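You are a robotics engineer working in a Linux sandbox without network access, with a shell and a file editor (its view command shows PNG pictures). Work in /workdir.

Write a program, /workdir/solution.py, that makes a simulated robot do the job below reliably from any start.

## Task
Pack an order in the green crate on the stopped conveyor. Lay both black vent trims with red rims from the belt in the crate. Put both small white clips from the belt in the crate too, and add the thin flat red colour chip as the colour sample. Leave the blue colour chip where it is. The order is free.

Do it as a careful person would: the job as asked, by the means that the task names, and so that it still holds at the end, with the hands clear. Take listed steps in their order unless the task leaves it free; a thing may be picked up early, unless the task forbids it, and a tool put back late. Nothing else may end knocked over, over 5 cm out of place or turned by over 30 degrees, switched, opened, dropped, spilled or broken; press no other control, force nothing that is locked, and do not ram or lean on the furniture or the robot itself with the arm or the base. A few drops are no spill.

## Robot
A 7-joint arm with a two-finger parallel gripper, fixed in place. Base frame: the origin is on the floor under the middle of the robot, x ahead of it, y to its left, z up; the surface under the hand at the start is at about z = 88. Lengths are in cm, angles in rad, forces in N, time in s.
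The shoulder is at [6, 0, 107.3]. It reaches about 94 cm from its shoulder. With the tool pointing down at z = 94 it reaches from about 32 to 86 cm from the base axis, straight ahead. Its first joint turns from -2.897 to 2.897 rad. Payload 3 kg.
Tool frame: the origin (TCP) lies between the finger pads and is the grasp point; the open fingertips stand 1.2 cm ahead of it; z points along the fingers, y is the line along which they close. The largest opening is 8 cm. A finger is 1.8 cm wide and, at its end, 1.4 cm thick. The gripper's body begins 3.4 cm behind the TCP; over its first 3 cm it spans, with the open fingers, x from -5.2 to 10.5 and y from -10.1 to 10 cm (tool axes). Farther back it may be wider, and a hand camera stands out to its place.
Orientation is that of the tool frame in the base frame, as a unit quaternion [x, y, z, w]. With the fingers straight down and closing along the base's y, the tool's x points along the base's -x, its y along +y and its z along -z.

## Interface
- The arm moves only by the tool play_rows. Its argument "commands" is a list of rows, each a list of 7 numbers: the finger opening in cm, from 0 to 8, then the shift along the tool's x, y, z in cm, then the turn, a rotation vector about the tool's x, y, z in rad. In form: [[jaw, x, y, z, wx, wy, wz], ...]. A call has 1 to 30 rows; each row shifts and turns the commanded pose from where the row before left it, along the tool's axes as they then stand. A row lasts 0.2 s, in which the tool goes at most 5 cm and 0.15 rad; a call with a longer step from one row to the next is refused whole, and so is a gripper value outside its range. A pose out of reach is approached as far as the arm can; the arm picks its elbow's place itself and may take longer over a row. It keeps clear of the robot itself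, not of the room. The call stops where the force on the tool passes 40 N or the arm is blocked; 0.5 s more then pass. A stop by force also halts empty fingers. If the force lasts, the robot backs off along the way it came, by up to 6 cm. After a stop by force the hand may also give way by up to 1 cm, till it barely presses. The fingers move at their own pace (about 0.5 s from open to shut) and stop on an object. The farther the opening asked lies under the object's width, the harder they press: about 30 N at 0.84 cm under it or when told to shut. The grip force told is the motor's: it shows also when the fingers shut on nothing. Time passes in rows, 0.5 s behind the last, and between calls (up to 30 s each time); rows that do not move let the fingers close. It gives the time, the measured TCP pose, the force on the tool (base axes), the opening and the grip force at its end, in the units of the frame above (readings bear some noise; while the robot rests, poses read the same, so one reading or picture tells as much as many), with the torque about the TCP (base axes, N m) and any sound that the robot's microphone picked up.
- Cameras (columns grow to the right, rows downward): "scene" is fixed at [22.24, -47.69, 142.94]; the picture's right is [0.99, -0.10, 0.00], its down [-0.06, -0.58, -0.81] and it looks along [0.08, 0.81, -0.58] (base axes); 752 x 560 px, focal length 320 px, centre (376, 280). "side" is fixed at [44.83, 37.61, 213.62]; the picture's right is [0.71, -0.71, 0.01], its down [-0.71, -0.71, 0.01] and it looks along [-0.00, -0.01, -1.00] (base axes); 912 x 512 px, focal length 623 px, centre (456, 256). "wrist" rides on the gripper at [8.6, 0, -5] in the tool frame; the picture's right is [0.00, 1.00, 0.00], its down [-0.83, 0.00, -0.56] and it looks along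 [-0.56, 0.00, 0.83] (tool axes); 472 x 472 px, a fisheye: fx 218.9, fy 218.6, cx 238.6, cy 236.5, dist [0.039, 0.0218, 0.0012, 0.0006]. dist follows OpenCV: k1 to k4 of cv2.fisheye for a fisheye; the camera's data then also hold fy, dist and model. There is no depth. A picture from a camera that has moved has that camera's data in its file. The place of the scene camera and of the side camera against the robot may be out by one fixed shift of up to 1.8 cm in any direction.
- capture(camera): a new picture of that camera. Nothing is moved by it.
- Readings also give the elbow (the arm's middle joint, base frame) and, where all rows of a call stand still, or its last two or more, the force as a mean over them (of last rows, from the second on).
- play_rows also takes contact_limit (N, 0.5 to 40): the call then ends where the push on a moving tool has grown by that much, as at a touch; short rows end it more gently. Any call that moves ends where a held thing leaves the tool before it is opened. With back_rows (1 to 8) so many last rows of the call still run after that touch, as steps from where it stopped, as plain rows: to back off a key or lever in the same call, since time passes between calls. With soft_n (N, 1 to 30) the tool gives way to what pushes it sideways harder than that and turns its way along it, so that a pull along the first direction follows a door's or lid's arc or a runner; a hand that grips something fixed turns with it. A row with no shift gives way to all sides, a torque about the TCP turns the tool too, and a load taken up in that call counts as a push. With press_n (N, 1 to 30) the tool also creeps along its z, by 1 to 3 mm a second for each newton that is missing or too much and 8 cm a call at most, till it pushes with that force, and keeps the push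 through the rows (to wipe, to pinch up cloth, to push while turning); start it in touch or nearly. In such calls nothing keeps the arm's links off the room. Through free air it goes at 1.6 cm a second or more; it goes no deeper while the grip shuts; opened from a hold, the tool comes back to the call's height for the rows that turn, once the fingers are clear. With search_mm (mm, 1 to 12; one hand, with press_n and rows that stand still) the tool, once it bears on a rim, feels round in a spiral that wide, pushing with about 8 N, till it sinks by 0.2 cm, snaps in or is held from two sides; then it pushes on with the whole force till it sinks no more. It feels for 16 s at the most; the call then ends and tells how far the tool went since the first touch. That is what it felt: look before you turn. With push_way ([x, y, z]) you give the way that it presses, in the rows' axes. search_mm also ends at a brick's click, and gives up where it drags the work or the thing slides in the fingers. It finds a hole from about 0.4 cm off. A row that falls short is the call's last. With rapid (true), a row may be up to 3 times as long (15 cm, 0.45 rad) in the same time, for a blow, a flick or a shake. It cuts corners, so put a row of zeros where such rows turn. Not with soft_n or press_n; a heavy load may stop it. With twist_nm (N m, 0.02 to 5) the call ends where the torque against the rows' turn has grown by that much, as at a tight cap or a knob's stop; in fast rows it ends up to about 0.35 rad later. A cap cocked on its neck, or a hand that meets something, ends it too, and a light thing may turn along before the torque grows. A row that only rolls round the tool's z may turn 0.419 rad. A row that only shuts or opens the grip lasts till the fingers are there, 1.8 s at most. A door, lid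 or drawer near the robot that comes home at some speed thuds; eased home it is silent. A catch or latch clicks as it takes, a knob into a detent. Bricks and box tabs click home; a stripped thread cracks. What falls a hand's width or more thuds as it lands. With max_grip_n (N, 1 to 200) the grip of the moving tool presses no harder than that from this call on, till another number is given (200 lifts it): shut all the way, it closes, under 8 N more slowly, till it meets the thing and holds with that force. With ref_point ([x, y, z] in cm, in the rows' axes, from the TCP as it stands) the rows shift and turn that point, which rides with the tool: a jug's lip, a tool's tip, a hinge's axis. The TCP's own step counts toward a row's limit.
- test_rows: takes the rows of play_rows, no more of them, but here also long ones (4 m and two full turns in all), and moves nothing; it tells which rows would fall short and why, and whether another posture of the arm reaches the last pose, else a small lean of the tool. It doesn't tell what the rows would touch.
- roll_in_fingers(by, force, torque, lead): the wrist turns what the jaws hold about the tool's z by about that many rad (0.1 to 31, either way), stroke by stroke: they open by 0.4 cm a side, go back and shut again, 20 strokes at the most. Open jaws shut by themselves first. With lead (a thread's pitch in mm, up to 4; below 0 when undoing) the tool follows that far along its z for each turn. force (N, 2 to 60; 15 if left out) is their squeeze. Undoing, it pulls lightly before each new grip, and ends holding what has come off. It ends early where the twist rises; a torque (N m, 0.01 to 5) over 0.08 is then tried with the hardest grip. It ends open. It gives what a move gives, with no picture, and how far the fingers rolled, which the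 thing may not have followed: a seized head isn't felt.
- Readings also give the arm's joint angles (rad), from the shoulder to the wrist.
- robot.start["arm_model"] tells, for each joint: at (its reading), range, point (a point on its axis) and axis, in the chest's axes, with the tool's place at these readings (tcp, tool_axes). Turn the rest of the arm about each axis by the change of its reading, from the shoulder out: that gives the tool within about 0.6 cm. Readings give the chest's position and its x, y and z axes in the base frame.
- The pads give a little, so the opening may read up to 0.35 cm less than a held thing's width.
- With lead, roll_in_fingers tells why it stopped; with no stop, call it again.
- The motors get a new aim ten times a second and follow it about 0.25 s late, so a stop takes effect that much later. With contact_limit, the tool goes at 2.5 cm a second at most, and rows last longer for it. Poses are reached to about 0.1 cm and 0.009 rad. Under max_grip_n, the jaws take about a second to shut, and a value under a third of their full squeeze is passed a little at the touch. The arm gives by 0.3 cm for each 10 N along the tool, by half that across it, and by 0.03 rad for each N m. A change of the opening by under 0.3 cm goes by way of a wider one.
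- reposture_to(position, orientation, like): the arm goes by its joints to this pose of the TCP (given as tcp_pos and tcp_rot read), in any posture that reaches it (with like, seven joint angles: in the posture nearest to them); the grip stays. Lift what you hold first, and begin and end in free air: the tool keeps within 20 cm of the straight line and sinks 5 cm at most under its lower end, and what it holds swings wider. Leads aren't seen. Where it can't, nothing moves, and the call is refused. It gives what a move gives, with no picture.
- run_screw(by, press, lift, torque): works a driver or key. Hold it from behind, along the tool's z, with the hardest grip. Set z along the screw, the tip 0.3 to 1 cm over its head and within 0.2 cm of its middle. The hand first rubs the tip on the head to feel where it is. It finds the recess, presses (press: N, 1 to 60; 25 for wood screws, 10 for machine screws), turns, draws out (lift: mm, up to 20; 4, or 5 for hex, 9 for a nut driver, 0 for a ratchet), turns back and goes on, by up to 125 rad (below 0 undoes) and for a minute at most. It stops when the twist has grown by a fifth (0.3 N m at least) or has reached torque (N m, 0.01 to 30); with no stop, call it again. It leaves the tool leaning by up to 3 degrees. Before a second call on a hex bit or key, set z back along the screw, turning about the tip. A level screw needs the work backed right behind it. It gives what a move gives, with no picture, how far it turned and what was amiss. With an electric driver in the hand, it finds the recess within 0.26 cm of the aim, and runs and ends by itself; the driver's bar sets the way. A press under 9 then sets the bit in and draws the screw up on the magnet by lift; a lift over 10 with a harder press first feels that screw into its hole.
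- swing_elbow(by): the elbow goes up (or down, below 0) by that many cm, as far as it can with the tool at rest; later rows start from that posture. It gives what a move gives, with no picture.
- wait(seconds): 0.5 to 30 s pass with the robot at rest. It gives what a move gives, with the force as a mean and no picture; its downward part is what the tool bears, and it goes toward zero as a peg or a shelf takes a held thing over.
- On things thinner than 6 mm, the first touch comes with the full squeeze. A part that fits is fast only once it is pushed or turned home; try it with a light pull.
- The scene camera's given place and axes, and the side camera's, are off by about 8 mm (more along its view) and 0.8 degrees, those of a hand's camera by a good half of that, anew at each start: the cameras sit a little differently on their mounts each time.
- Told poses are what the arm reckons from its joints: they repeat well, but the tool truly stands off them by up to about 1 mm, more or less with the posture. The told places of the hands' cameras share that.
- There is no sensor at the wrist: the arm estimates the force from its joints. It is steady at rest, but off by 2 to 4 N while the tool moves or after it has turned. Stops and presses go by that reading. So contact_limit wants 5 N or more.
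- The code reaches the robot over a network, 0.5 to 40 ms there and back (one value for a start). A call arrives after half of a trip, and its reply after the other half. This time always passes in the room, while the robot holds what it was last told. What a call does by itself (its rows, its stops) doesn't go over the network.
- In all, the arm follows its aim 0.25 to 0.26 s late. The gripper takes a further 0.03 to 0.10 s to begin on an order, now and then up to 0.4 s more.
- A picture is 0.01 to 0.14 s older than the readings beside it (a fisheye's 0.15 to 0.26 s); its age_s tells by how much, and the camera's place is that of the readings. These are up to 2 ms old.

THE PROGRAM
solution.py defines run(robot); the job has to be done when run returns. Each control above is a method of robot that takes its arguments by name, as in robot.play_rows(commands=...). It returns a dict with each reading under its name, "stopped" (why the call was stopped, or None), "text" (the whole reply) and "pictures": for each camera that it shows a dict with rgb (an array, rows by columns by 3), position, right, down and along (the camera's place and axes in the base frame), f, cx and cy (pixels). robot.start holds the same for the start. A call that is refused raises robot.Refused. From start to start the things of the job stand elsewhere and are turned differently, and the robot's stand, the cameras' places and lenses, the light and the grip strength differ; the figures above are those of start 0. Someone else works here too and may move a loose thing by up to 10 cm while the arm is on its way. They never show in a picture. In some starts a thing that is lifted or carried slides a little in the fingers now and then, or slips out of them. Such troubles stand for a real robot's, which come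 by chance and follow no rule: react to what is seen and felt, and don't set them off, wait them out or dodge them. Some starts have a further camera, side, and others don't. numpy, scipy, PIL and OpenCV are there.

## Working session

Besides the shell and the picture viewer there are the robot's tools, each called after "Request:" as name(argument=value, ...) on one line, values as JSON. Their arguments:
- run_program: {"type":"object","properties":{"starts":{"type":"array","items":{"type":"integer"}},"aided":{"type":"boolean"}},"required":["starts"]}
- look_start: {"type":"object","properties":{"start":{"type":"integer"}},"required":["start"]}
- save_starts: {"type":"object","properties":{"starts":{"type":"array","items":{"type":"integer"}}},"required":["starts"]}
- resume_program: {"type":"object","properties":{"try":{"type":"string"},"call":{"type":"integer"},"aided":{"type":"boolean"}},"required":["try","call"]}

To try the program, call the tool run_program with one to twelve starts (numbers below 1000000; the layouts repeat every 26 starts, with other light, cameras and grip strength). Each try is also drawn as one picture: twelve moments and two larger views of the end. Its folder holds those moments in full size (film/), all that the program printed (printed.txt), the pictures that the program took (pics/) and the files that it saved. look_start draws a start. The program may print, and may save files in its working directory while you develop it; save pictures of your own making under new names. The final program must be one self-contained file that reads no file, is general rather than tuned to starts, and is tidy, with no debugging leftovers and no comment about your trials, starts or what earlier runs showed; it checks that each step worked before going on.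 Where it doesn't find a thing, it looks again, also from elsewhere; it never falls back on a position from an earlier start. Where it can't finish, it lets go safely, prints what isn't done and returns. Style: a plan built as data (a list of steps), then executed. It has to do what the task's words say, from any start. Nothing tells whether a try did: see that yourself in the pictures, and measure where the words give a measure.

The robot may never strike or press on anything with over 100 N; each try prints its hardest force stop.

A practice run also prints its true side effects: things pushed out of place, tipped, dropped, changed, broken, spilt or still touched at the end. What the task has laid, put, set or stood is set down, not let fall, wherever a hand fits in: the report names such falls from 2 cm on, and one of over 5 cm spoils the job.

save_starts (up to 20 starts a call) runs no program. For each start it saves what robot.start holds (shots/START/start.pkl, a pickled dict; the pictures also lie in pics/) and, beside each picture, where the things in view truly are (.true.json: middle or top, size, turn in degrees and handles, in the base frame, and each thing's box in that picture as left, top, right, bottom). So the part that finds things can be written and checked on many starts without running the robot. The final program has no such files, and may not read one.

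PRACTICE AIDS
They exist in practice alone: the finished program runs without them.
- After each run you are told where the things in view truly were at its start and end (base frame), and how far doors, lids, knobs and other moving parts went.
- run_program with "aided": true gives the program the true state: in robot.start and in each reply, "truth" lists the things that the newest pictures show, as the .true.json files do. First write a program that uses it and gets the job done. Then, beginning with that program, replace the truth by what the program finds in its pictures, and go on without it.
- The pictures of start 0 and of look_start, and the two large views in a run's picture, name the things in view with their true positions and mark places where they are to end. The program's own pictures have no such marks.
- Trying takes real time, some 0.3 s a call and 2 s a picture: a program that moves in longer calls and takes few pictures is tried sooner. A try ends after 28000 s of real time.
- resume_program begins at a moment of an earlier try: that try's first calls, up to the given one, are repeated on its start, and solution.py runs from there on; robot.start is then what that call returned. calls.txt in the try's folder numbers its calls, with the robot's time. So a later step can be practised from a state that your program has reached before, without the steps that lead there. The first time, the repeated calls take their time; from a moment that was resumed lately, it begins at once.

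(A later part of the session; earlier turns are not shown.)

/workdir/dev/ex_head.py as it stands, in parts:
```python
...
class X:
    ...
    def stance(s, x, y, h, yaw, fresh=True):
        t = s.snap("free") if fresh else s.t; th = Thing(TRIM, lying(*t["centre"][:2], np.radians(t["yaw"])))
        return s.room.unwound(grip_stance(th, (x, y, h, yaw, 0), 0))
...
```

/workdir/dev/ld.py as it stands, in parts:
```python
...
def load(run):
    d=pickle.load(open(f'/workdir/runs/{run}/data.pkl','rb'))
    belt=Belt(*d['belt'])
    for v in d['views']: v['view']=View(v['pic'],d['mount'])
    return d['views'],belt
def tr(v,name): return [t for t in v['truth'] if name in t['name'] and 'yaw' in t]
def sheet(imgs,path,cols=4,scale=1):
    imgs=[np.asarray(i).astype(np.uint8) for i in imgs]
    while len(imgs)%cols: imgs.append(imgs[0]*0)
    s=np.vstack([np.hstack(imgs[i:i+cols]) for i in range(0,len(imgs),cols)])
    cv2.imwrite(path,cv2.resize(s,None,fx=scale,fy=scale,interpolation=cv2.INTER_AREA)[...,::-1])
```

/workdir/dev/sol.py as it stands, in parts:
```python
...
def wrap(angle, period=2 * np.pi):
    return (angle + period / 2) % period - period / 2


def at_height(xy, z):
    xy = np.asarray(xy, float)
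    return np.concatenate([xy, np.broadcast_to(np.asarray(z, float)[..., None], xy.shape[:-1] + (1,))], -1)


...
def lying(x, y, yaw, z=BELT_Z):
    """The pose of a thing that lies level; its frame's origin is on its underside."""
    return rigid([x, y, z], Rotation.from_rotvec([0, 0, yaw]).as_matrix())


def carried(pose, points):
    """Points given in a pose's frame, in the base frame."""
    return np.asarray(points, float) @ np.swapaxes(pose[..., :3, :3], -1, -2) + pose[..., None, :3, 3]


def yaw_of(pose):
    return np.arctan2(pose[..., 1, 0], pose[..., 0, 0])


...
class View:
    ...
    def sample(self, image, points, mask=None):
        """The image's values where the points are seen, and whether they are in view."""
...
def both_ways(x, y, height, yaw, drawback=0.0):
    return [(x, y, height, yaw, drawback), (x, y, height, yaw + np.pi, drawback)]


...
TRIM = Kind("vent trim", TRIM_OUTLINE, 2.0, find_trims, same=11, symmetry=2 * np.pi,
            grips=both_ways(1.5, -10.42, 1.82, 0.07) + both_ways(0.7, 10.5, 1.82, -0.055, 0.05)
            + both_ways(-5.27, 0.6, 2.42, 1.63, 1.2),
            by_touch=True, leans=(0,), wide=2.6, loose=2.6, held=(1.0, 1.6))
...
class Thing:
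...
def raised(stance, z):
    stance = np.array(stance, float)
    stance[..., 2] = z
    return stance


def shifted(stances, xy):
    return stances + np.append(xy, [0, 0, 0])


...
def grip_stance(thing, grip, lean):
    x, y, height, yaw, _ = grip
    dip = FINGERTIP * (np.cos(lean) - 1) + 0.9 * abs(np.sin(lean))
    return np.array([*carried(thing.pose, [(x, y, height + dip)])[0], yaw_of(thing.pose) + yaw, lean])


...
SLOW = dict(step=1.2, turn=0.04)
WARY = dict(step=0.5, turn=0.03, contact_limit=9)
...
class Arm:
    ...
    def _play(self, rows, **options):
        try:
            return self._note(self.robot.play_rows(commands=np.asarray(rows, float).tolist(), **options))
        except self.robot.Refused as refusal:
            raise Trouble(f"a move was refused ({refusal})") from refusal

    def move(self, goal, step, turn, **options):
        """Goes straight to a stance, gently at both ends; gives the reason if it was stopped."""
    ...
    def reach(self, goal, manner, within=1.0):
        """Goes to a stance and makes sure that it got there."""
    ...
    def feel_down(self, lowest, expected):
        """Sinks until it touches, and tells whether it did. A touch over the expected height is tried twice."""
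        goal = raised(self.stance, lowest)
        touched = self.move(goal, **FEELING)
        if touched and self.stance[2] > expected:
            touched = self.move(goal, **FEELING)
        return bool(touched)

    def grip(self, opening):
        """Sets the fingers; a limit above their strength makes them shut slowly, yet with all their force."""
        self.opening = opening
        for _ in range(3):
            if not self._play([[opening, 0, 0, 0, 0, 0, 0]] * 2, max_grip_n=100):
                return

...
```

```bash
cd /workdir/dev; cat dbg.py ld.py ed.py show.sh t_plan.py lays.py x_relay.py t_in.py; ls /workdir /workdir/runs | head -150
```

```text
# ======== development only ========
import pickle as _pickle, time as _time, traceback as _tb
np.set_printoptions(precision=2, suppress=True, linewidth=200)
_LOG = open("log.txt", "w"); _DATA = []; _T0 = _time.time(); _PK = []
def _log(*a): print(*a, file=_LOG, flush=True)
class _Spy:
    def __init__(s, r): s._r = r; s.start = r.start; s.Refused = r.Refused; s.last = r.start; s.n = 0
    def __getattr__(s, name):
        def call(**k):
            o = getattr(s._r, name)(**k); s.n += 1
            if name == "capture":
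                _DATA.append(dict(n=s.n, pic=o["pictures"][k["camera"]], truth=o.get("truth"), p=s.last["tcp_pos"], rot=s.last["tcp_rot"], step=_STEP[0], gap=s.last["finger_gap"]))
                _log(s.n, "capture", len(_DATA) - 1, [(t["name"].split()[-1], t["centre"], t["yaw"], t["tilt"]) for t in o.get("truth") or [] if "yaw" in t and "centre" in t])
            elif "tcp_pos" in o:
                s.last = o
                _log(s.n, name[:5], len(k.get("commands", [])), k.get("contact_limit", ""), "t%.0f" % o["time"], o["tcp_pos"], "F", o["wrist_force"], "gap", o["finger_gap"], o["grasp_force"], "q", np.round(o["joint angles"], 1), o["stopped"] or "", ("| " + o["text"][:400].replace("\n", " ")) if o["stopped"] and "contact" not in o["stopped"] else "", o.get("sound", ""))
                if k.get("contact_limit") == 28 and _PROBE:
                    q = s._r.capture(camera="scene"); s.n += 1
                    _log("   probe", [(t["centre"], t["yaw"], t["tilt"]) for t in q.get("truth") or [] if "crate" in t["name"] and "centre" in t])
            return o
        return call
_STEP = [""]; _PROBE = True
def _wrap(name):
    f = getattr(Packer, name)
    def g(self, *a, **k):
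        if not _PK: _PK.append(self)
        _log(">>", name, "cpu%.0f" % _time.process_time(), *[x.kind.name + str(x.place) if isinstance(x, Thing) else ("m%.2f %s" % (x.margin, x.path[-1] if len(x.path) else "")) if isinstance(x, Approach) else x.name if isinstance(x, Kind) else x for x in a if not callable(x) and not isinstance(x, (list, View, tuple, set))])
        if name not in ("notice", "notice_crate"): _STEP[0] = name
        try: r = f(self, *a, **k)
        except Trouble as t:
            if not getattr(t, "told", 0): _log("!! trouble", name, t)
            t.told = 1; raise
        R = self.room
        if name in ("notice",): _log("   things", [(t.kind.name[:5], *np.round(t.place, 2).tolist(), round(float(np.degrees(yaw_of(t.pose))), 1)) for t in R.things])
        if name in ("notice_crate",): _log("   crate", R.crate[:2, 3], "%.1f" % np.degrees(yaw_of(R.crate)))
        if name in ("sag", "spot_in_crate"): _log("   ->", np.round(np.array(r, float), 2))
        if name in ("take_stock", "survey"): _log("   belt", R.belt, "rods", np.array(R.rods), "mount", self.mount)
        return r
    setattr(Packer, name, g)
    for st in PLAN:
        if st.action is f: st.action = g
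for _n in [n for n in vars(Packer) if n[0] != "_" and n not in ("travel", "follow", "back_out", "look", "look_at", "look_along", "open_to", "check_hold", "choose", "search", "interpret", "recover", "hover", "note_laid")]: _wrap(_n)
_run = run
def run(robot):
    try: _run(_Spy(robot))
    except Exception:
        _log(_tb.format_exc()); print(_tb.format_exc()[-250:])
    finally:
        pk = _PK[0]
        _pickle.dump(dict(views=_DATA, mount=pk.mount, belt=(pk.room.belt.facing, pk.room.belt.distance)), open("data.pkl", "wb"))
        print("real %.0f cpu %.0f" % (_time.time() - _T0, _time.process_time()))
from sol import *
import pickle
def load(run):
    d=pickle.load(open(f'/workdir/runs/{run}/data.pkl','rb'))
    belt=Belt(*d['belt'])
    for v in d['views']: v['view']=View(v['pic'],d['mount'])
    return d['views'],belt
def tr(v,name): return [t for t in v['truth'] if name in t['name'] and 'yaw' in t]
def sheet(imgs,path,cols=4,scale=1):
    imgs=[np.asarray(i).astype(np.uint8) for i in imgs]
    while len(imgs)%cols: imgs.append(imgs[0]*0)
    s=np.vstack([np.hstack(imgs[i:i+cols]) for i in range(0,len(imgs),cols)])
    cv2.imwrite(path,cv2.resize(s,None,fx=scale,fy=scale,interpolation=cv2.INTER_AREA)[...,::-1])
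def sub(f,*pairs):
    s=open(f).read()
    for a,b in pairs:
        assert s.count(a)==1,(f,a,s.count(a))
        s=s.replace(a,b)
    open(f,'w').write(s)
def cut(f,a,b,new):
    s=open(f).read(); i=s.index(a); j=s.index(b,i) if b else len(s)
    open(f,'w').write(s[:i]+new+s[j:])
#!/bin/bash
# show.sh rundir from to [width]: lines between call numbers
grep -v '^       \[' /workdir/runs/$1/log.txt | grep -v '^>> notice' | grep -v '^>> sight' | grep -v '^[0-9]* capture' | sed -e "s/np.float64//g; s/'//g; s/, /,/g; s/play_ //; s/stopped in row \([0-9]*\): the force on the tool changed.*/TOUCH\1/; s/stopped in row \([0-9]*\): the force on the tool passed.*/FORCE\1/; s/cpu[0-9]* //" | { [ -n "$Q" ] && cat || sed 's/ q \[[^]]*\]//'; } | awk -v a=${2:-0} -v b=${3:-999} '/^[0-9]+ /{n=$1} n>=a&&n<=b' | cut -c1-${4:-170}
from lays import *
import time,sys
np.set_printoptions(precision=1,suppress=True,linewidth=200)
from multiprocessing import Pool
def one(L):
    room=room_of(L); t0=time.time(); h=plan_haul(room); txt=f'L{L} d={room.belt.local(room.crate[:2,3])[1]-room.rods[0]:.0f} '
    if h:
        for b in h.blockers(room):
            g=plan_grasp(room,b); load=in_hand(b,g.path[-1]); room=room.without(b); p=plan_parking(h.result(room),load,b.place)
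            if not p.path: txt+='PARK NONE '; continue
            n=Thing(b.kind,tool_pose(p.path[-1])@load.pose); room.things.append(n); txt+=f'PARK {b.kind.name[:4]} m{p.margin:.1f} {room.belt.local(n.place)-room.belt.local(b.place)} '
        a=h.approach(room); txt+=('2nd L%s '%Haul(h.outward,h.length-5).approach(Haul(h.outward,5).result(room)).path[0][4]) if a.path[0][4] else ''; room=h.result(room); b=Haul(h.outward,-h.length).approach(room)
        txt+=f'haul {h.length:.1f} m{a.margin:.1f} L{a.path[0][4]} back m{b.margin:.1f} L{b.path[0][4]}'
    txt+=f' ({time.time()-t0:.0f}s)'
    for kind in (TRIM,TRIM,RED_CHIP,CLIP,CLIP):
        th=min(room.on_belt(kind),key=lambda t:room.outside_crate(t.place))
        g=plan_grasp(room,th,trim_packings(room) if kind is TRIM else None); room=room.without(th); load=in_hand(th,g.path[-1]*[1,1,1,1,1])
        p=plan_packing(room,load)
        if not p.path: txt+=' NONE'; continue
        r=plan_route(room,g.path[0],p.path[0],2,load); r=r.path if r.margin>0 else None
        room.packed.append(Thing(kind,tool_pose(p.path[-1])@load.pose))
        txt+=f' |{min(g.margin,2):.1f}{"L%.2f"%g.path[0][4] if g.path[0][4] else ""}{"LONG" if g.path[-1][2]>90.3 else ""} {p.margin:.1f}{"D" if len(p.path)>2 else ""}{"^" if room.packed[-1].pose[2,3]>89 and kind is not TRIM else ""}'+(f' r{len(r) if r else "X"}' if not r or len(r)>2 else '')+(f'z{max(x[2] for x in r):.0f}' if r and max(x[2] for x in r)>106.5 else '')
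    return txt
with Pool(2) as P:
    for t in P.imap(one,[int(a) for a in sys.argv[1:]] or range(26)): print(t,flush=True)
from sol import *
import pickle
ROD={0:-51.6,1:-51.7,2:-56.6,3:-56.7,4:-61.7,5:-56.7,6:-56.7,7:-61.7,8:-51.6,9:-61.6,10:-51.6,11:-56.7,12:-46.7,13:-56.7,14:-56.7,15:-46.7,16:-56.7,17:-46.5,18:-51.7,19:-56.6,20:-51.6,21:-56.7,22:-51.7,23:-61.7,24:-56.7,25:-51.7}
lay=pickle.load(open('/workdir/dev/lay.pkl','rb'))
def room_of(L):
    f,d,T=lay[L]; r=Room(np.array([6,0,107.3]),Belt(f,d)); r.rods=[ROD[L],ROD[L]-22.5]
    for t in T:
        P=lying(*t['centre'][:2],np.radians(t['yaw']))
        if 'crate' in t['name']: r.crate=P
        else: r.things.append(Thing(TRIM if 'vent' in t['name'] else CLIP if 'clip' in t['name'] else RED_CHIP,P))
    return r

def run(robot):
    np.set_printoptions(precision=2,suppress=True)
    arm=Arm(robot); home=arm.stance.copy()
    def truth(name):
        T=[t for t in robot.capture(camera="wrist")["truth"] if name in t["name"] and "centre" in t]
        return min(T,key=lambda t:np.linalg.norm(t["centre"][:2]-arm.stance[:2]))
    def take(z):
        t=truth("vent"); print(t["centre"],t["yaw"],t["tilt"])
        th=Thing(TRIM,lying(*t["centre"][:2],np.radians(t["yaw"]),z))
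        S=[grip_stance(th,g,0) for g in TRIM.grips[:4]]
        for s in S: s[3]=arm.stance[3]+wrap(s[3]-arm.stance[3])
        s=min(S,key=arm.error); arm.grip(2.6)
        arm.reach(raised(s,106),SLOW); arm.reach(raised(s,s[2]+.6),WARY,0.2); print(arm.feel_down(s[2]-.4,s[2]+.15),arm.stance)
        arm.grip(0); print(arm.gap); arm.reach(raised(s,106),SLOW); return s
    def put(s):
        arm.reach(raised(s,106),LADEN); arm.reach(raised(s,s[2]+1.6),WARY); print(arm.feel_down(s[2]-1,s[2]+.6),arm.stance,arm.gap); arm.grip(2.6); arm.reach(raised(s,106),SLOW)
    arm.reach(raised(home,100),WARY); arm.grip(2.6); robot.wait(seconds=1); arm.reach(home,SLOW)
    s=take(88.4)
    put(np.array([55,41,89.85,s[3],0])); take(88.0); put(s); print(truth("vent")["centre"])
from ld import *
import sys
ims=[]
for run in sys.argv[1:]:
    V,b=load(run)
    idx=[i for i,v in enumerate(V) if v['step']=='look_at_crate' and v['truth'] and tr(v,'crate')]
    idx=[i for i in idx if any(np.linalg.norm(np.subtract(t['centre'],tr(V[i],'crate')[0]['centre'])[:2])<18 for t in tr(V[i],'clip'))][:4]
    for i in idx:
        v=V[i]; c=tr(v,'crate')[0]; P=lying(*c['centre'][:2],np.radians(c['yaw']))
        g=np.stack(np.meshgrid(np.arange(-22,22,.14),np.arange(-16,16,.14)),-1)
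        im,s=v['view'].sample(v['view'].rgb,carried(P,at_height(g,2).reshape(-1,3)).reshape(g.shape[:2]+(3,)))
        ims.append(im*(0.5+0.5*s[...,None])); print(run,i,[np.round(p[:2,3],1) for p in find_clips(v['view'],b,88.4)],[t['centre'] for t in tr(v,'clip')])
sheet(ims,'/tmp/a.png',4)
/workdir:
dev
pics
runs
shots
solution.py
start0

/workdir/runs:
003_start25
004_start25
005_start12
006_start52
006_start53
006_start54
006_start55
006_start56
006_start57
006_start58
006_start59
006_start60
006_start61
006_start62
006_start63
007_start64
007_start65
007_start66
007_start67
007_start69
007_start70
007_start71
007_start72
007_start74
007_start75
008_start55
009_start79
010_start79
011_start104
011_start108
011_start110
011_start112
011_start119
011_start124
012_start124
013_start124
014_start107
014_start110
014_start112
014_start121
014_start123
014_start79
015_start112
015_start79
016_start136
016_start138
017_start136
017_start138
018_start158
018_start159
018_start163
018_start165
018_start166
018_start167
018_start168
018_start173
018_start174
018_start175
018_start178
018_start181
019_start173
020_start173
021_start173
022_start173
023_start173
024_start173
025_start163
026_start163
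```

View /workdir/start0/pics/000_scene.png

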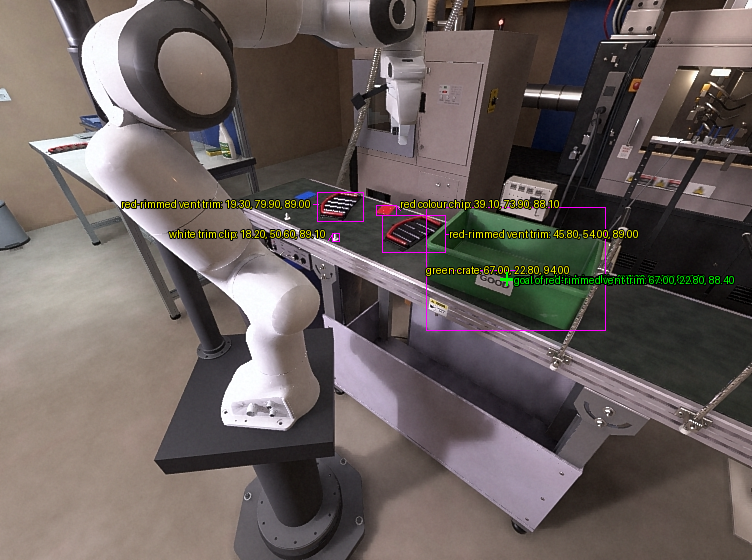

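```bash
cd /workdir/dev; cat > t_top.py <<'E'
from ld import *
V,b=load('018_start166')
ims=[]
for i,v in enumerate(V):
    if v['step']=='sight' and v['truth'] and len(ims)<2:
        T=[t for t in tr(v,'vent') if np.linalg.norm(np.subtract(t['centre'][:2],v['p'][:2]))<13]
        if not T: continue
        c=T[0]; P=lying(*c['centre'][:2],np.radians(c['yaw']))
        g=np.stack(np.meshgrid(np.arange(-10,10,.05),np.arange(15,-15,-.05)),-1)
        im,s=v['view'].sample(v['view'].rgb,carried(P,at_height(g,1.3).reshape(-1,3)).reshape(g.shape[:2]+(3,)))
        im=np.clip(255*(im/255)**0.6,0,255)
        for k in range(-14,15,2): im[int((15-k)/.05),:12 if k else 30]=(255,255,0)
        ims.append(im); print(i,np.round(np.linalg.inv(P)@np.append(v['view'].place,1),1))
sheet(ims,'/tmp/a.png',2)
E
python3 t_top.py; cat t_land.py | head -30; python3 t_land.py 018 017 015 014 2>&1 | tail -30
```

```text
13 [  9.9 -10.   22.8   1. ]
16 [-7.1 11.2 22.9  1. ]
from ld import *
import re,glob,sys,os
np.set_printoptions(precision=1,suppress=True,linewidth=200)
for d in sorted(sum([glob.glob('/workdir/runs/%s_*'%p) for p in sys.argv[1:]],[])):
    L=open(d+'/log.txt').read().split('\n'); held=False; V=None
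    for l in L:
        m=re.match(r'>> take cpu\d+ (\w+ \w+)',l)
        if m: kind=m.group(1).split()[1]
        m=re.match(r'(\d+) play_ (\d+) (\S*) t(\d+) \[([^\]]*)\] F \[([^\]]*)\] gap (\S+) (\S+)',l)
        if not m: continue
        n,p,gap,f=int(m.group(1)),np.array(eval(m.group(5))),float(m.group(7)),float(m.group(8))
        if held and gap<0.2:
            V=V or load(os.path.basename(d))[0]
            nm={'trim':'vent','chip':'red col','clip':'clip'}[kind]
            aft=[v for v in V if v['n']>n and v['truth']][0]; c=[v for v in V if v['truth'] and v['n']<=aft['n'] and tr(v,'green crate')][-1]; c=tr(c,'green crate')[0]
            R=turn2(np.radians(c['yaw'])); loc=lambda q:(np.array(q[:2])-c['centre'][:2])@R
            T=sorted([t for t in tr(aft,nm) if 'centre' in t],key=lambda t:np.linalg.norm(np.subtract(t['centre'],p)))[:1]
            print(d[-3:],kind,n,'from',loc(prev),'stop',loc(p),p[2],'->',[(loc(t['centre']),t['centre'][2],round(t['yaw']-c['yaw']),t['tilt']) for t in T], l[l.find('sound'):][:60] if 'sound' in l else '')
        held=f>10 and gap>0.3; prev=p
112 chip 132 from [15.2 44. ] stop [15.2 44. ] 105.88 -> [(array([15.2, 44.1]), 88.1, -197, 0)] 
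t79 trim 59 from [-56.  -52.9] stop [-56.1 -52.9] 96.35 -> [(array([-48.5, -60.1]), 89.0, 220, 0)] 
t79 trim 76 from [-56.1 -52.7] stop [-31.4 -27.1] 106.25 -> [(array([-28.1, -28.5]), 89.0, 244, 0)] 
t79 clip 125 from [-51.7 -76.1] stop [-42.7 -58.9] 106.08 -> [(array([-45.1, -65.4]), 89.2, 23, 0)] 
138 trim 38 from [11.2 44.7] stop [11.2 44.7] 97.12 -> [(array([ 0.6, 45.3]), 89.0, 80, 0)] 
138 chip 117 from [16.1 43.8] stop [16.1 43.9] 105.33 -> [(array([16.2, 44. ]), 88.1, -198, 0)] 
138 chip 129 from [16.3 44. ] stop [16.3 43.9] 97.82 -> [(array([16.2, 43.9]), 88.1, -198, 0)] 
159 chip 73 from [1.2 0.6] stop [1.2 0.6] 93.44 -> [(array([3.6, 1.6]), 92.3, -95, 14)] 
173 trim 32 from [-38.9 -22.3] stop [-38.8 -22.3] 99.16 -> [(array([-37.1, -12.4]), 89.0, -16, 0)] 
173 chip 110 from [-47.5  -5.2] stop [ 1.6 -0.6] 106.02 -> [(array([ 0.5, -0.2]), 92.2, 107, 0)] 
175 chip 74 from [-38.6  35.1] stop [-38.6  35. ] 98.38 -> [(array([-38.6,  35.2]), 88.1, 157, 0)] 
175 chip 88 from [-38.6  35. ] stop [-19.6  18.9] 105.9 -> [(array([-19.7,  19.2]), 88.1, -144, 0)] 
181 trim 31 from [43.5 23.9] stop [43.5 24. ] 105.0 -> [(array([45.8, 17.7]), 89.0, -167, 0)] 
181 trim 44 from [42.2 27.7] stop [42.1 27.6] 106.07 -> [(array([43.3, 24. ]), 89.0, -165, 0)] 
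181 trim 81 from [74.5 28.7] stop [41.4 15.2] 105.98 -> [(array([40.2, 13.3]), 89.0, -212, 0)] 
181 trim 97 from [44.5 22.8] stop [6.6 1. ] 106.17 -> [(array([-0.9, -1. ]), 91.4, 86, 0)] 
181 clip 149 from [89.  34.1] stop [73.4 28.7] 106.08 -> [(array([78.9, 34.6]), 89.1, -194, 0)] 
```

View /tmp/a.png

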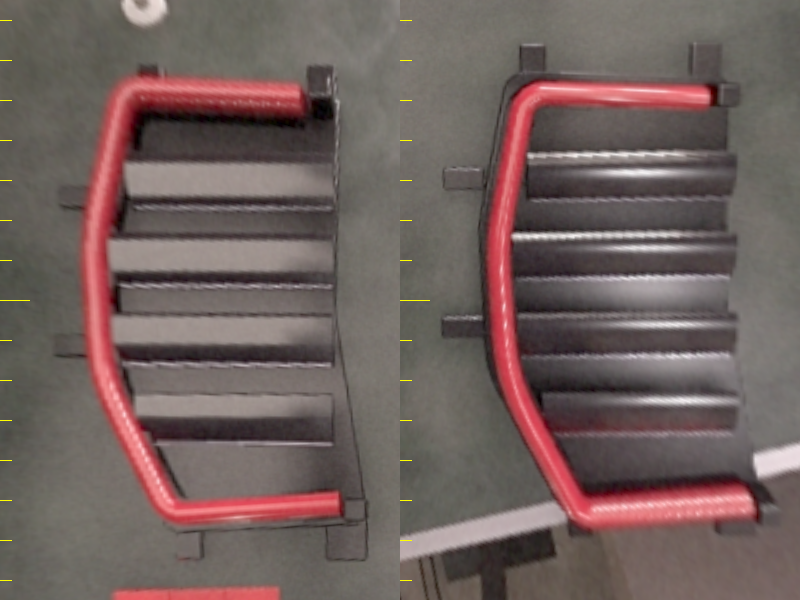

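```bash
cd /workdir/dev
cat ../runs/026_start163/calls.txt | head -60 | tail -32 | cut -c1-110; ./show.sh 018_start163 36 46 150
```

```text
29 65.3 s play_rows
30 66.4 s play_rows
31 70.2 s play_rows
32 70.2 s capture
33 74.9 s play_rows
34 79.5 s play_rows
35 82.4 s play_rows
36 83.7 s play_rows
37 85.2 s wait
38 87.2 s play_rows
39 87.2 s capture
40 88.1 s play_rows
41 88.8 s play_rows
42 92.5 s play_rows
43 96.3 s play_rows
44 98.6 s play_rows
45 99.7 s play_rows
46 103.4 s play_rows
47 107.1 s play_rows
48 110.6 s play_rows
49 114.1 s play_rows
50 117.6 s play_rows
51 118.7 s play_rows
52 122.4 s play_rows
53 122.5 s capture
54 123.4 s play_rows
55 124.1 s play_rows
56 127.8 s play_rows
57 131.5 s play_rows
58 134.0 s play_rows
59 135.3 s play_rows
60 139.0 s play_rows
36 15 9 t86 [79.06,13.81,91.81] F [-0.9,0.0,-4.5] gap 1.29 28.9   
37 24 5.5 t90 [79.04,13.79,90.28] F [-1.2,-0.3,-3.4] gap 1.29 29.3 TOUCH15
38 2  t91 [79.0,13.84,90.28] F [-0.3,-0.1,0.0] gap 2.58 0.0   
>> look_at_crate cpu21
39 9  t93 [79.18,13.75,105.82] F [2.5,-0.8,-0.5] gap 2.58 0.0   
40 7  t95 [73.8,6.82,125.02] F [-2.1,0.1,-2.8] gap 2.58 0.2   
   crate [77.67  7.42] 69.5
>> spot_in_crate vent trim[76.69  3.63]
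   -> 1.0
>> take vent trim[27.58 58.34]
42 2  t98 [73.8,6.84,125.04] F [-1.8,-0.2,-2.3] gap 2.58 0.1   
43 21  t103 [20.67,50.41,106.25] F [-8.5,-0.3,-9.7] gap 2.58 0.1   
   things [(vent ,27.34,58.55,-48.3),(red c,38.09,48.77,129.9),(blue ,15.99,74.51,135.3),(white,30.73,41.08,0.0),(white,24.46,73.86,0.0)]
45 1  t104 [20.62,50.48,106.04] F [-8.4,-1.9,-8.0] gap 2.58 0.1   
46 8  t107 [20.63,50.5,92.82] F [-8.8,-1.0,-7.0] gap 2.58 0.0   
```

```bash
cd /workdir/dev; cat > x_drag.py <<'E'

def run(robot):
    np.set_printoptions(precision=2,suppress=True)
    arm=Arm(robot); F=[0]
    def truth():
        T=robot.capture(camera="wrist")["truth"]
        g=lambda n:min([t for t in T if n in t["name"] and "centre" in t and "yaw" in t],key=lambda t:np.linalg.norm(t["centre"][:2]-arm.stance[:2]))
        t=g("vent"); return lying(*t["centre"][:2],np.radians(t["yaw"]),88.4)
    P=truth()
    sgn=np.sign((np.linalg.inv(P)@np.append(arm.stance[:3],1))[1])
    def test(y,opening,shut,d,dz=0):
        P=truth(); th=Thing(TRIM,P)
        S=[grip_stance(th,g,0) for g in both_ways(1.0,y,1.82,0)]
        for s in S: s[3]=arm.stance[3]+wrap(s[3]-arm.stance[3])
        s=min(S,key=arm.error); arm.grip(opening)
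        arm.reach(raised(s,104),SLOW); arm.reach(raised(s,s[2]+1.5),WARY,0.2); t=arm.feel_down(s[2]-.4,s[2]+.15); z=arm.stance[2]-88.4
        if shut is not None:
            arm.opening=0; arm._play([[0,0,0,0,0,0,0]]*2,max_grip_n=shut)
        gap=arm.gap
        e=shifted(arm.stance,P[:2,:2]@d[:2])+[0,0,dz,d[2],0]
        stop=arm.move(e,step=0.4,turn=0.02,contact_limit=20)
        r=robot.wait(seconds=0.5); g2=arm.gap
        arm.grip(opening); arm.reach(raised(arm.stance,104),SLOW)
        Q=np.linalg.inv(P)@truth()
        print(y,opening,shut,d,"z%.2f gap %.2f %.2f"%(z,gap,g2),r["wrist_force"],bool(stop),"->",Q[:2,3],"%.2f"%yaw_of(Q))
    test(1.93*sgn,2.5,None,[0,3.6*sgn,0])
    test(1.93*sgn,2.5,None,[1.5,0,0.15])
    test(1.93*sgn,2.8,10,[-1.5,0,-0.15])
    test(-1.93*sgn,2.8,10,[1,-3*sgn,0.2])
    test(1.93*sgn,2.8,100,[-1,2*sgn,-0.3])
    test(0,6.4,None,[1,-2*sgn,0.15])
    test(0,6.8,100,[-1,2*sgn,-0.15])
    test(0.9,4.0,None,[1,-2*sgn,0.15],-0.1)
E
cat sol.py x_drag.py > ../solution.py
```

```text
(no output)
```

Request:
resume_program(try="018_start163", call=39, aided=true)

```text
start 163: the program ran to its end; ended at 255 s after 92 calls; force stops 0; side effects: none; picture: runs/027_start163/film.png
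truly, at the start (base frame, cm): white trim clip middle [31.0, 41.0, 89.1], turned 138.0 degrees; green crate middle [77.5, 7.2, 94.0], turned 69.0 degrees; white trim clip middle [24.7, 73.7, 89.1], turned -30.0 degrees; red colour chip middle [38.3, 48.6, 88.1], turned 129.0 degrees; red-rimmed vent trim middle [27.8, 58.3, 89.0], turned -48.0 degrees; good crate top [77.5, 7.2, 88.4], turned 69.0 degrees; red-rimmed vent trim middle [48.2, 35.2, 89.0], turned -45.0 degrees
truly, at the end (base frame, cm): white trim clip middle [31.0, 41.0, 89.1], turned 138.0 degrees; green crate middle [77.5, 7.2, 94.0], turned 69.0 degrees; white trim clip middle [24.7, 73.7, 89.1], turned -30.0 degrees; red colour chip middle [38.3, 48.6, 88.1], turned 129.0 degrees; red-rimmed vent trim middle [27.8, 58.3, 89.0], turned -48.0 degrees; good crate top [77.5, 7.2, 88.4], turned 69.0 degrees; red-rimmed vent trim middle [77.9, 10.0, 89.4], turned 166.0 degrees
-1.93 2.5 None [0, np.float64(-3.6), 0] z2.50 gap 2.51 2.51 [-1.1, 1.0, -0.2] False -> [-0.03 -3.55] 0.00
-1.93 2.5 None [1.5, 0, 0.15] z1.83 gap 2.51 2.55 [1.8, 0.0, -0.8] False -> [ 1.18 -0.3 ] 0.12
-1.93 2.8 10 [-1.5, 0, -0.15] z2.85 gap 0.00 0.00 [-1.4, 1.6, 2.1] False -> [-0.12  0.07] -0.02
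1.93 2.8 10 [1, np.float64(3.0), 0.2] z2.84 gap 0.00 0.00 [-0.7, 0.9, 0.2] False -> [ 0.05 -0.19] 0.00
-1.93 2.8 100 [-1, np.float64(-2.0), -0.3] z2.89 gap 0.00 0.00 [-0.4, -1.3, 1.5] False -> [-0.03  0.1 ] 0.00
0 6.4 None [1, np.float64(2.0), 0.15] z2.86 gap 6.38 6.38 [-0.5, 1.2, -0.6] False -> [0. 0.] 0.00
0 6.8 100 [-1, np.float64(-2.0), -0.15] z2.85 gap 0.00 0.00 [-0.8, -3.8, 2.1] False -> [-1.3  -3.66] -0.03
0.9 4.0 None [1, np.float64(2.0), 0.15] z2.87 gap 3.95 3.99 [1.6, 2.8, 2.8] False -> [0.79 1.18] 0.05
```

```bash
cd /workdir/dev; cat > x_drag.py <<'E'

def run(robot):
    np.set_printoptions(precision=2,suppress=True)
    arm=Arm(robot); F=[0]
    def truth():
        T=robot.capture(camera="wrist")["truth"]
        g=lambda n:min([t for t in T if n in t["name"] and "centre" in t and "yaw" in t],key=lambda t:np.linalg.norm(t["centre"][:2]-arm.stance[:2]))
        t=g("vent"); return lying(*t["centre"][:2],np.radians(t["yaw"]),88.4)
    P=truth()
    sgn=float(np.sign((np.linalg.inv(P)@np.append(arm.stance[:3],1))[1]))
    def test(y,opening,press,d):
        P=truth(); th=Thing(TRIM,P)
        S=[grip_stance(th,g,0) for g in both_ways(1.0,y,1.82,0)]
        for s in S: s[3]=arm.stance[3]+wrap(s[3]-arm.stance[3])
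        s=min(S,key=arm.error); arm.grip(opening)
        arm.reach(raised(s,104),SLOW); arm.reach(raised(s,s[2]+1.8),WARY,0.2); t=arm.feel_down(s[2]-.4,s[2]+1.5); z=arm.stance[2]-88.4
        arm._play([[opening,0,0,0,0,0,0]]*3,press_n=press); z2=arm.stance[2]-88.4
        e=shifted(arm.stance,P[:2,:2]@d[:2])+[0,0,0,d[2],0]
        stop=arm.move(e,step=0.4,turn=0.02,press_n=press)
        r=robot.wait(seconds=0.5); z3=arm.stance[2]-88.4
        arm.reach(raised(arm.stance,104),SLOW)
        Q=np.linalg.inv(P)@truth()
        print(y,opening,press,d,"z%.2f %.2f %.2f"%(z,z2,z3),r["wrist_force"],bool(stop),"->",Q[:2,3],"%.2f"%yaw_of(Q))
    test(1.93*sgn,6.3,10,[0,3.6*sgn,0])
    test(1.93*sgn,6.3,10,[1.5,0,0.25])
    test(1.93*sgn,6.3,10,[-1.5,-2*sgn,-0.25])
    test(0,8,10,[1,4*sgn,0.2])
    test(0,8,14,[-1,-3*sgn,-0.2])
    test(5.8*sgn,2.5,10,[0,-2*sgn,0])
E
cat sol.py x_drag.py > ../solution.py
```

```text
(no output)
```

Request:
resume_program(try="018_start163", call=39, aided=true)

```text
start 163: the program ran to its end; ended at 207 s after 61 calls; force stops 0; side effects: none; picture: runs/028_start163/film.png
truly, at the start (base frame, cm): white trim clip middle [31.0, 41.0, 89.1], turned 138.0 degrees; green crate middle [77.5, 7.2, 94.0], turned 69.0 degrees; white trim clip middle [24.7, 73.7, 89.1], turned -30.0 degrees; red colour chip middle [38.3, 48.6, 88.1], turned 129.0 degrees; red-rimmed vent trim middle [27.8, 58.3, 89.0], turned -48.0 degrees; good crate top [77.5, 7.2, 88.4], turned 69.0 degrees; red-rimmed vent trim middle [48.2, 35.2, 89.0], turned -45.0 degrees
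truly, at the end (base frame, cm): white trim clip middle [31.0, 41.0, 89.1], turned 138.0 degrees; green crate middle [77.5, 7.2, 94.0], turned 69.0 degrees; white trim clip middle [24.7, 73.7, 89.1], turned -30.0 degrees; red colour chip middle [38.3, 48.6, 88.1], turned 129.0 degrees; red-rimmed vent trim middle [27.8, 58.3, 89.0], turned -48.0 degrees; good crate top [77.5, 7.2, 88.4], turned 69.0 degrees; red-rimmed vent trim middle [76.8, 2.3, 89.4], turned 159.0 degrees
-1.93 6.3 10 [0, -3.6, 0] z2.79 2.74 2.29 [-2.1, -4.5, 10.3] False -> [-0.08 -1.74] 0.00
-1.93 6.3 10 [1.5, 0, 0.25] z2.76 2.73 2.73 [3.9, -2.5, 9.0] False -> [1.54 0.16] 0.07
-1.93 6.3 10 [-1.5, 2.0, -0.25] z2.78 2.75 2.75 [-2.2, 5.8, 12.2] False -> [-1.78  2.07] -0.09
0 8 10 [1, -4.0, 0.2] z2.82 2.78 2.82 [-2.1, -3.2, 11.1] False -> [ 1.48 -3.93] 0.10
0 8 14 [-1, 3.0, -0.2] z2.86 2.75 2.79 [-1.0, 0.5, 13.7] False -> [-1.55  2.88] -0.09
-5.8 2.5 10 [0, 2.0, 0] z2.27 1.85 1.85 [2.1, 2.6, 8.9] False -> [-0.03  2.02] 0.00
```

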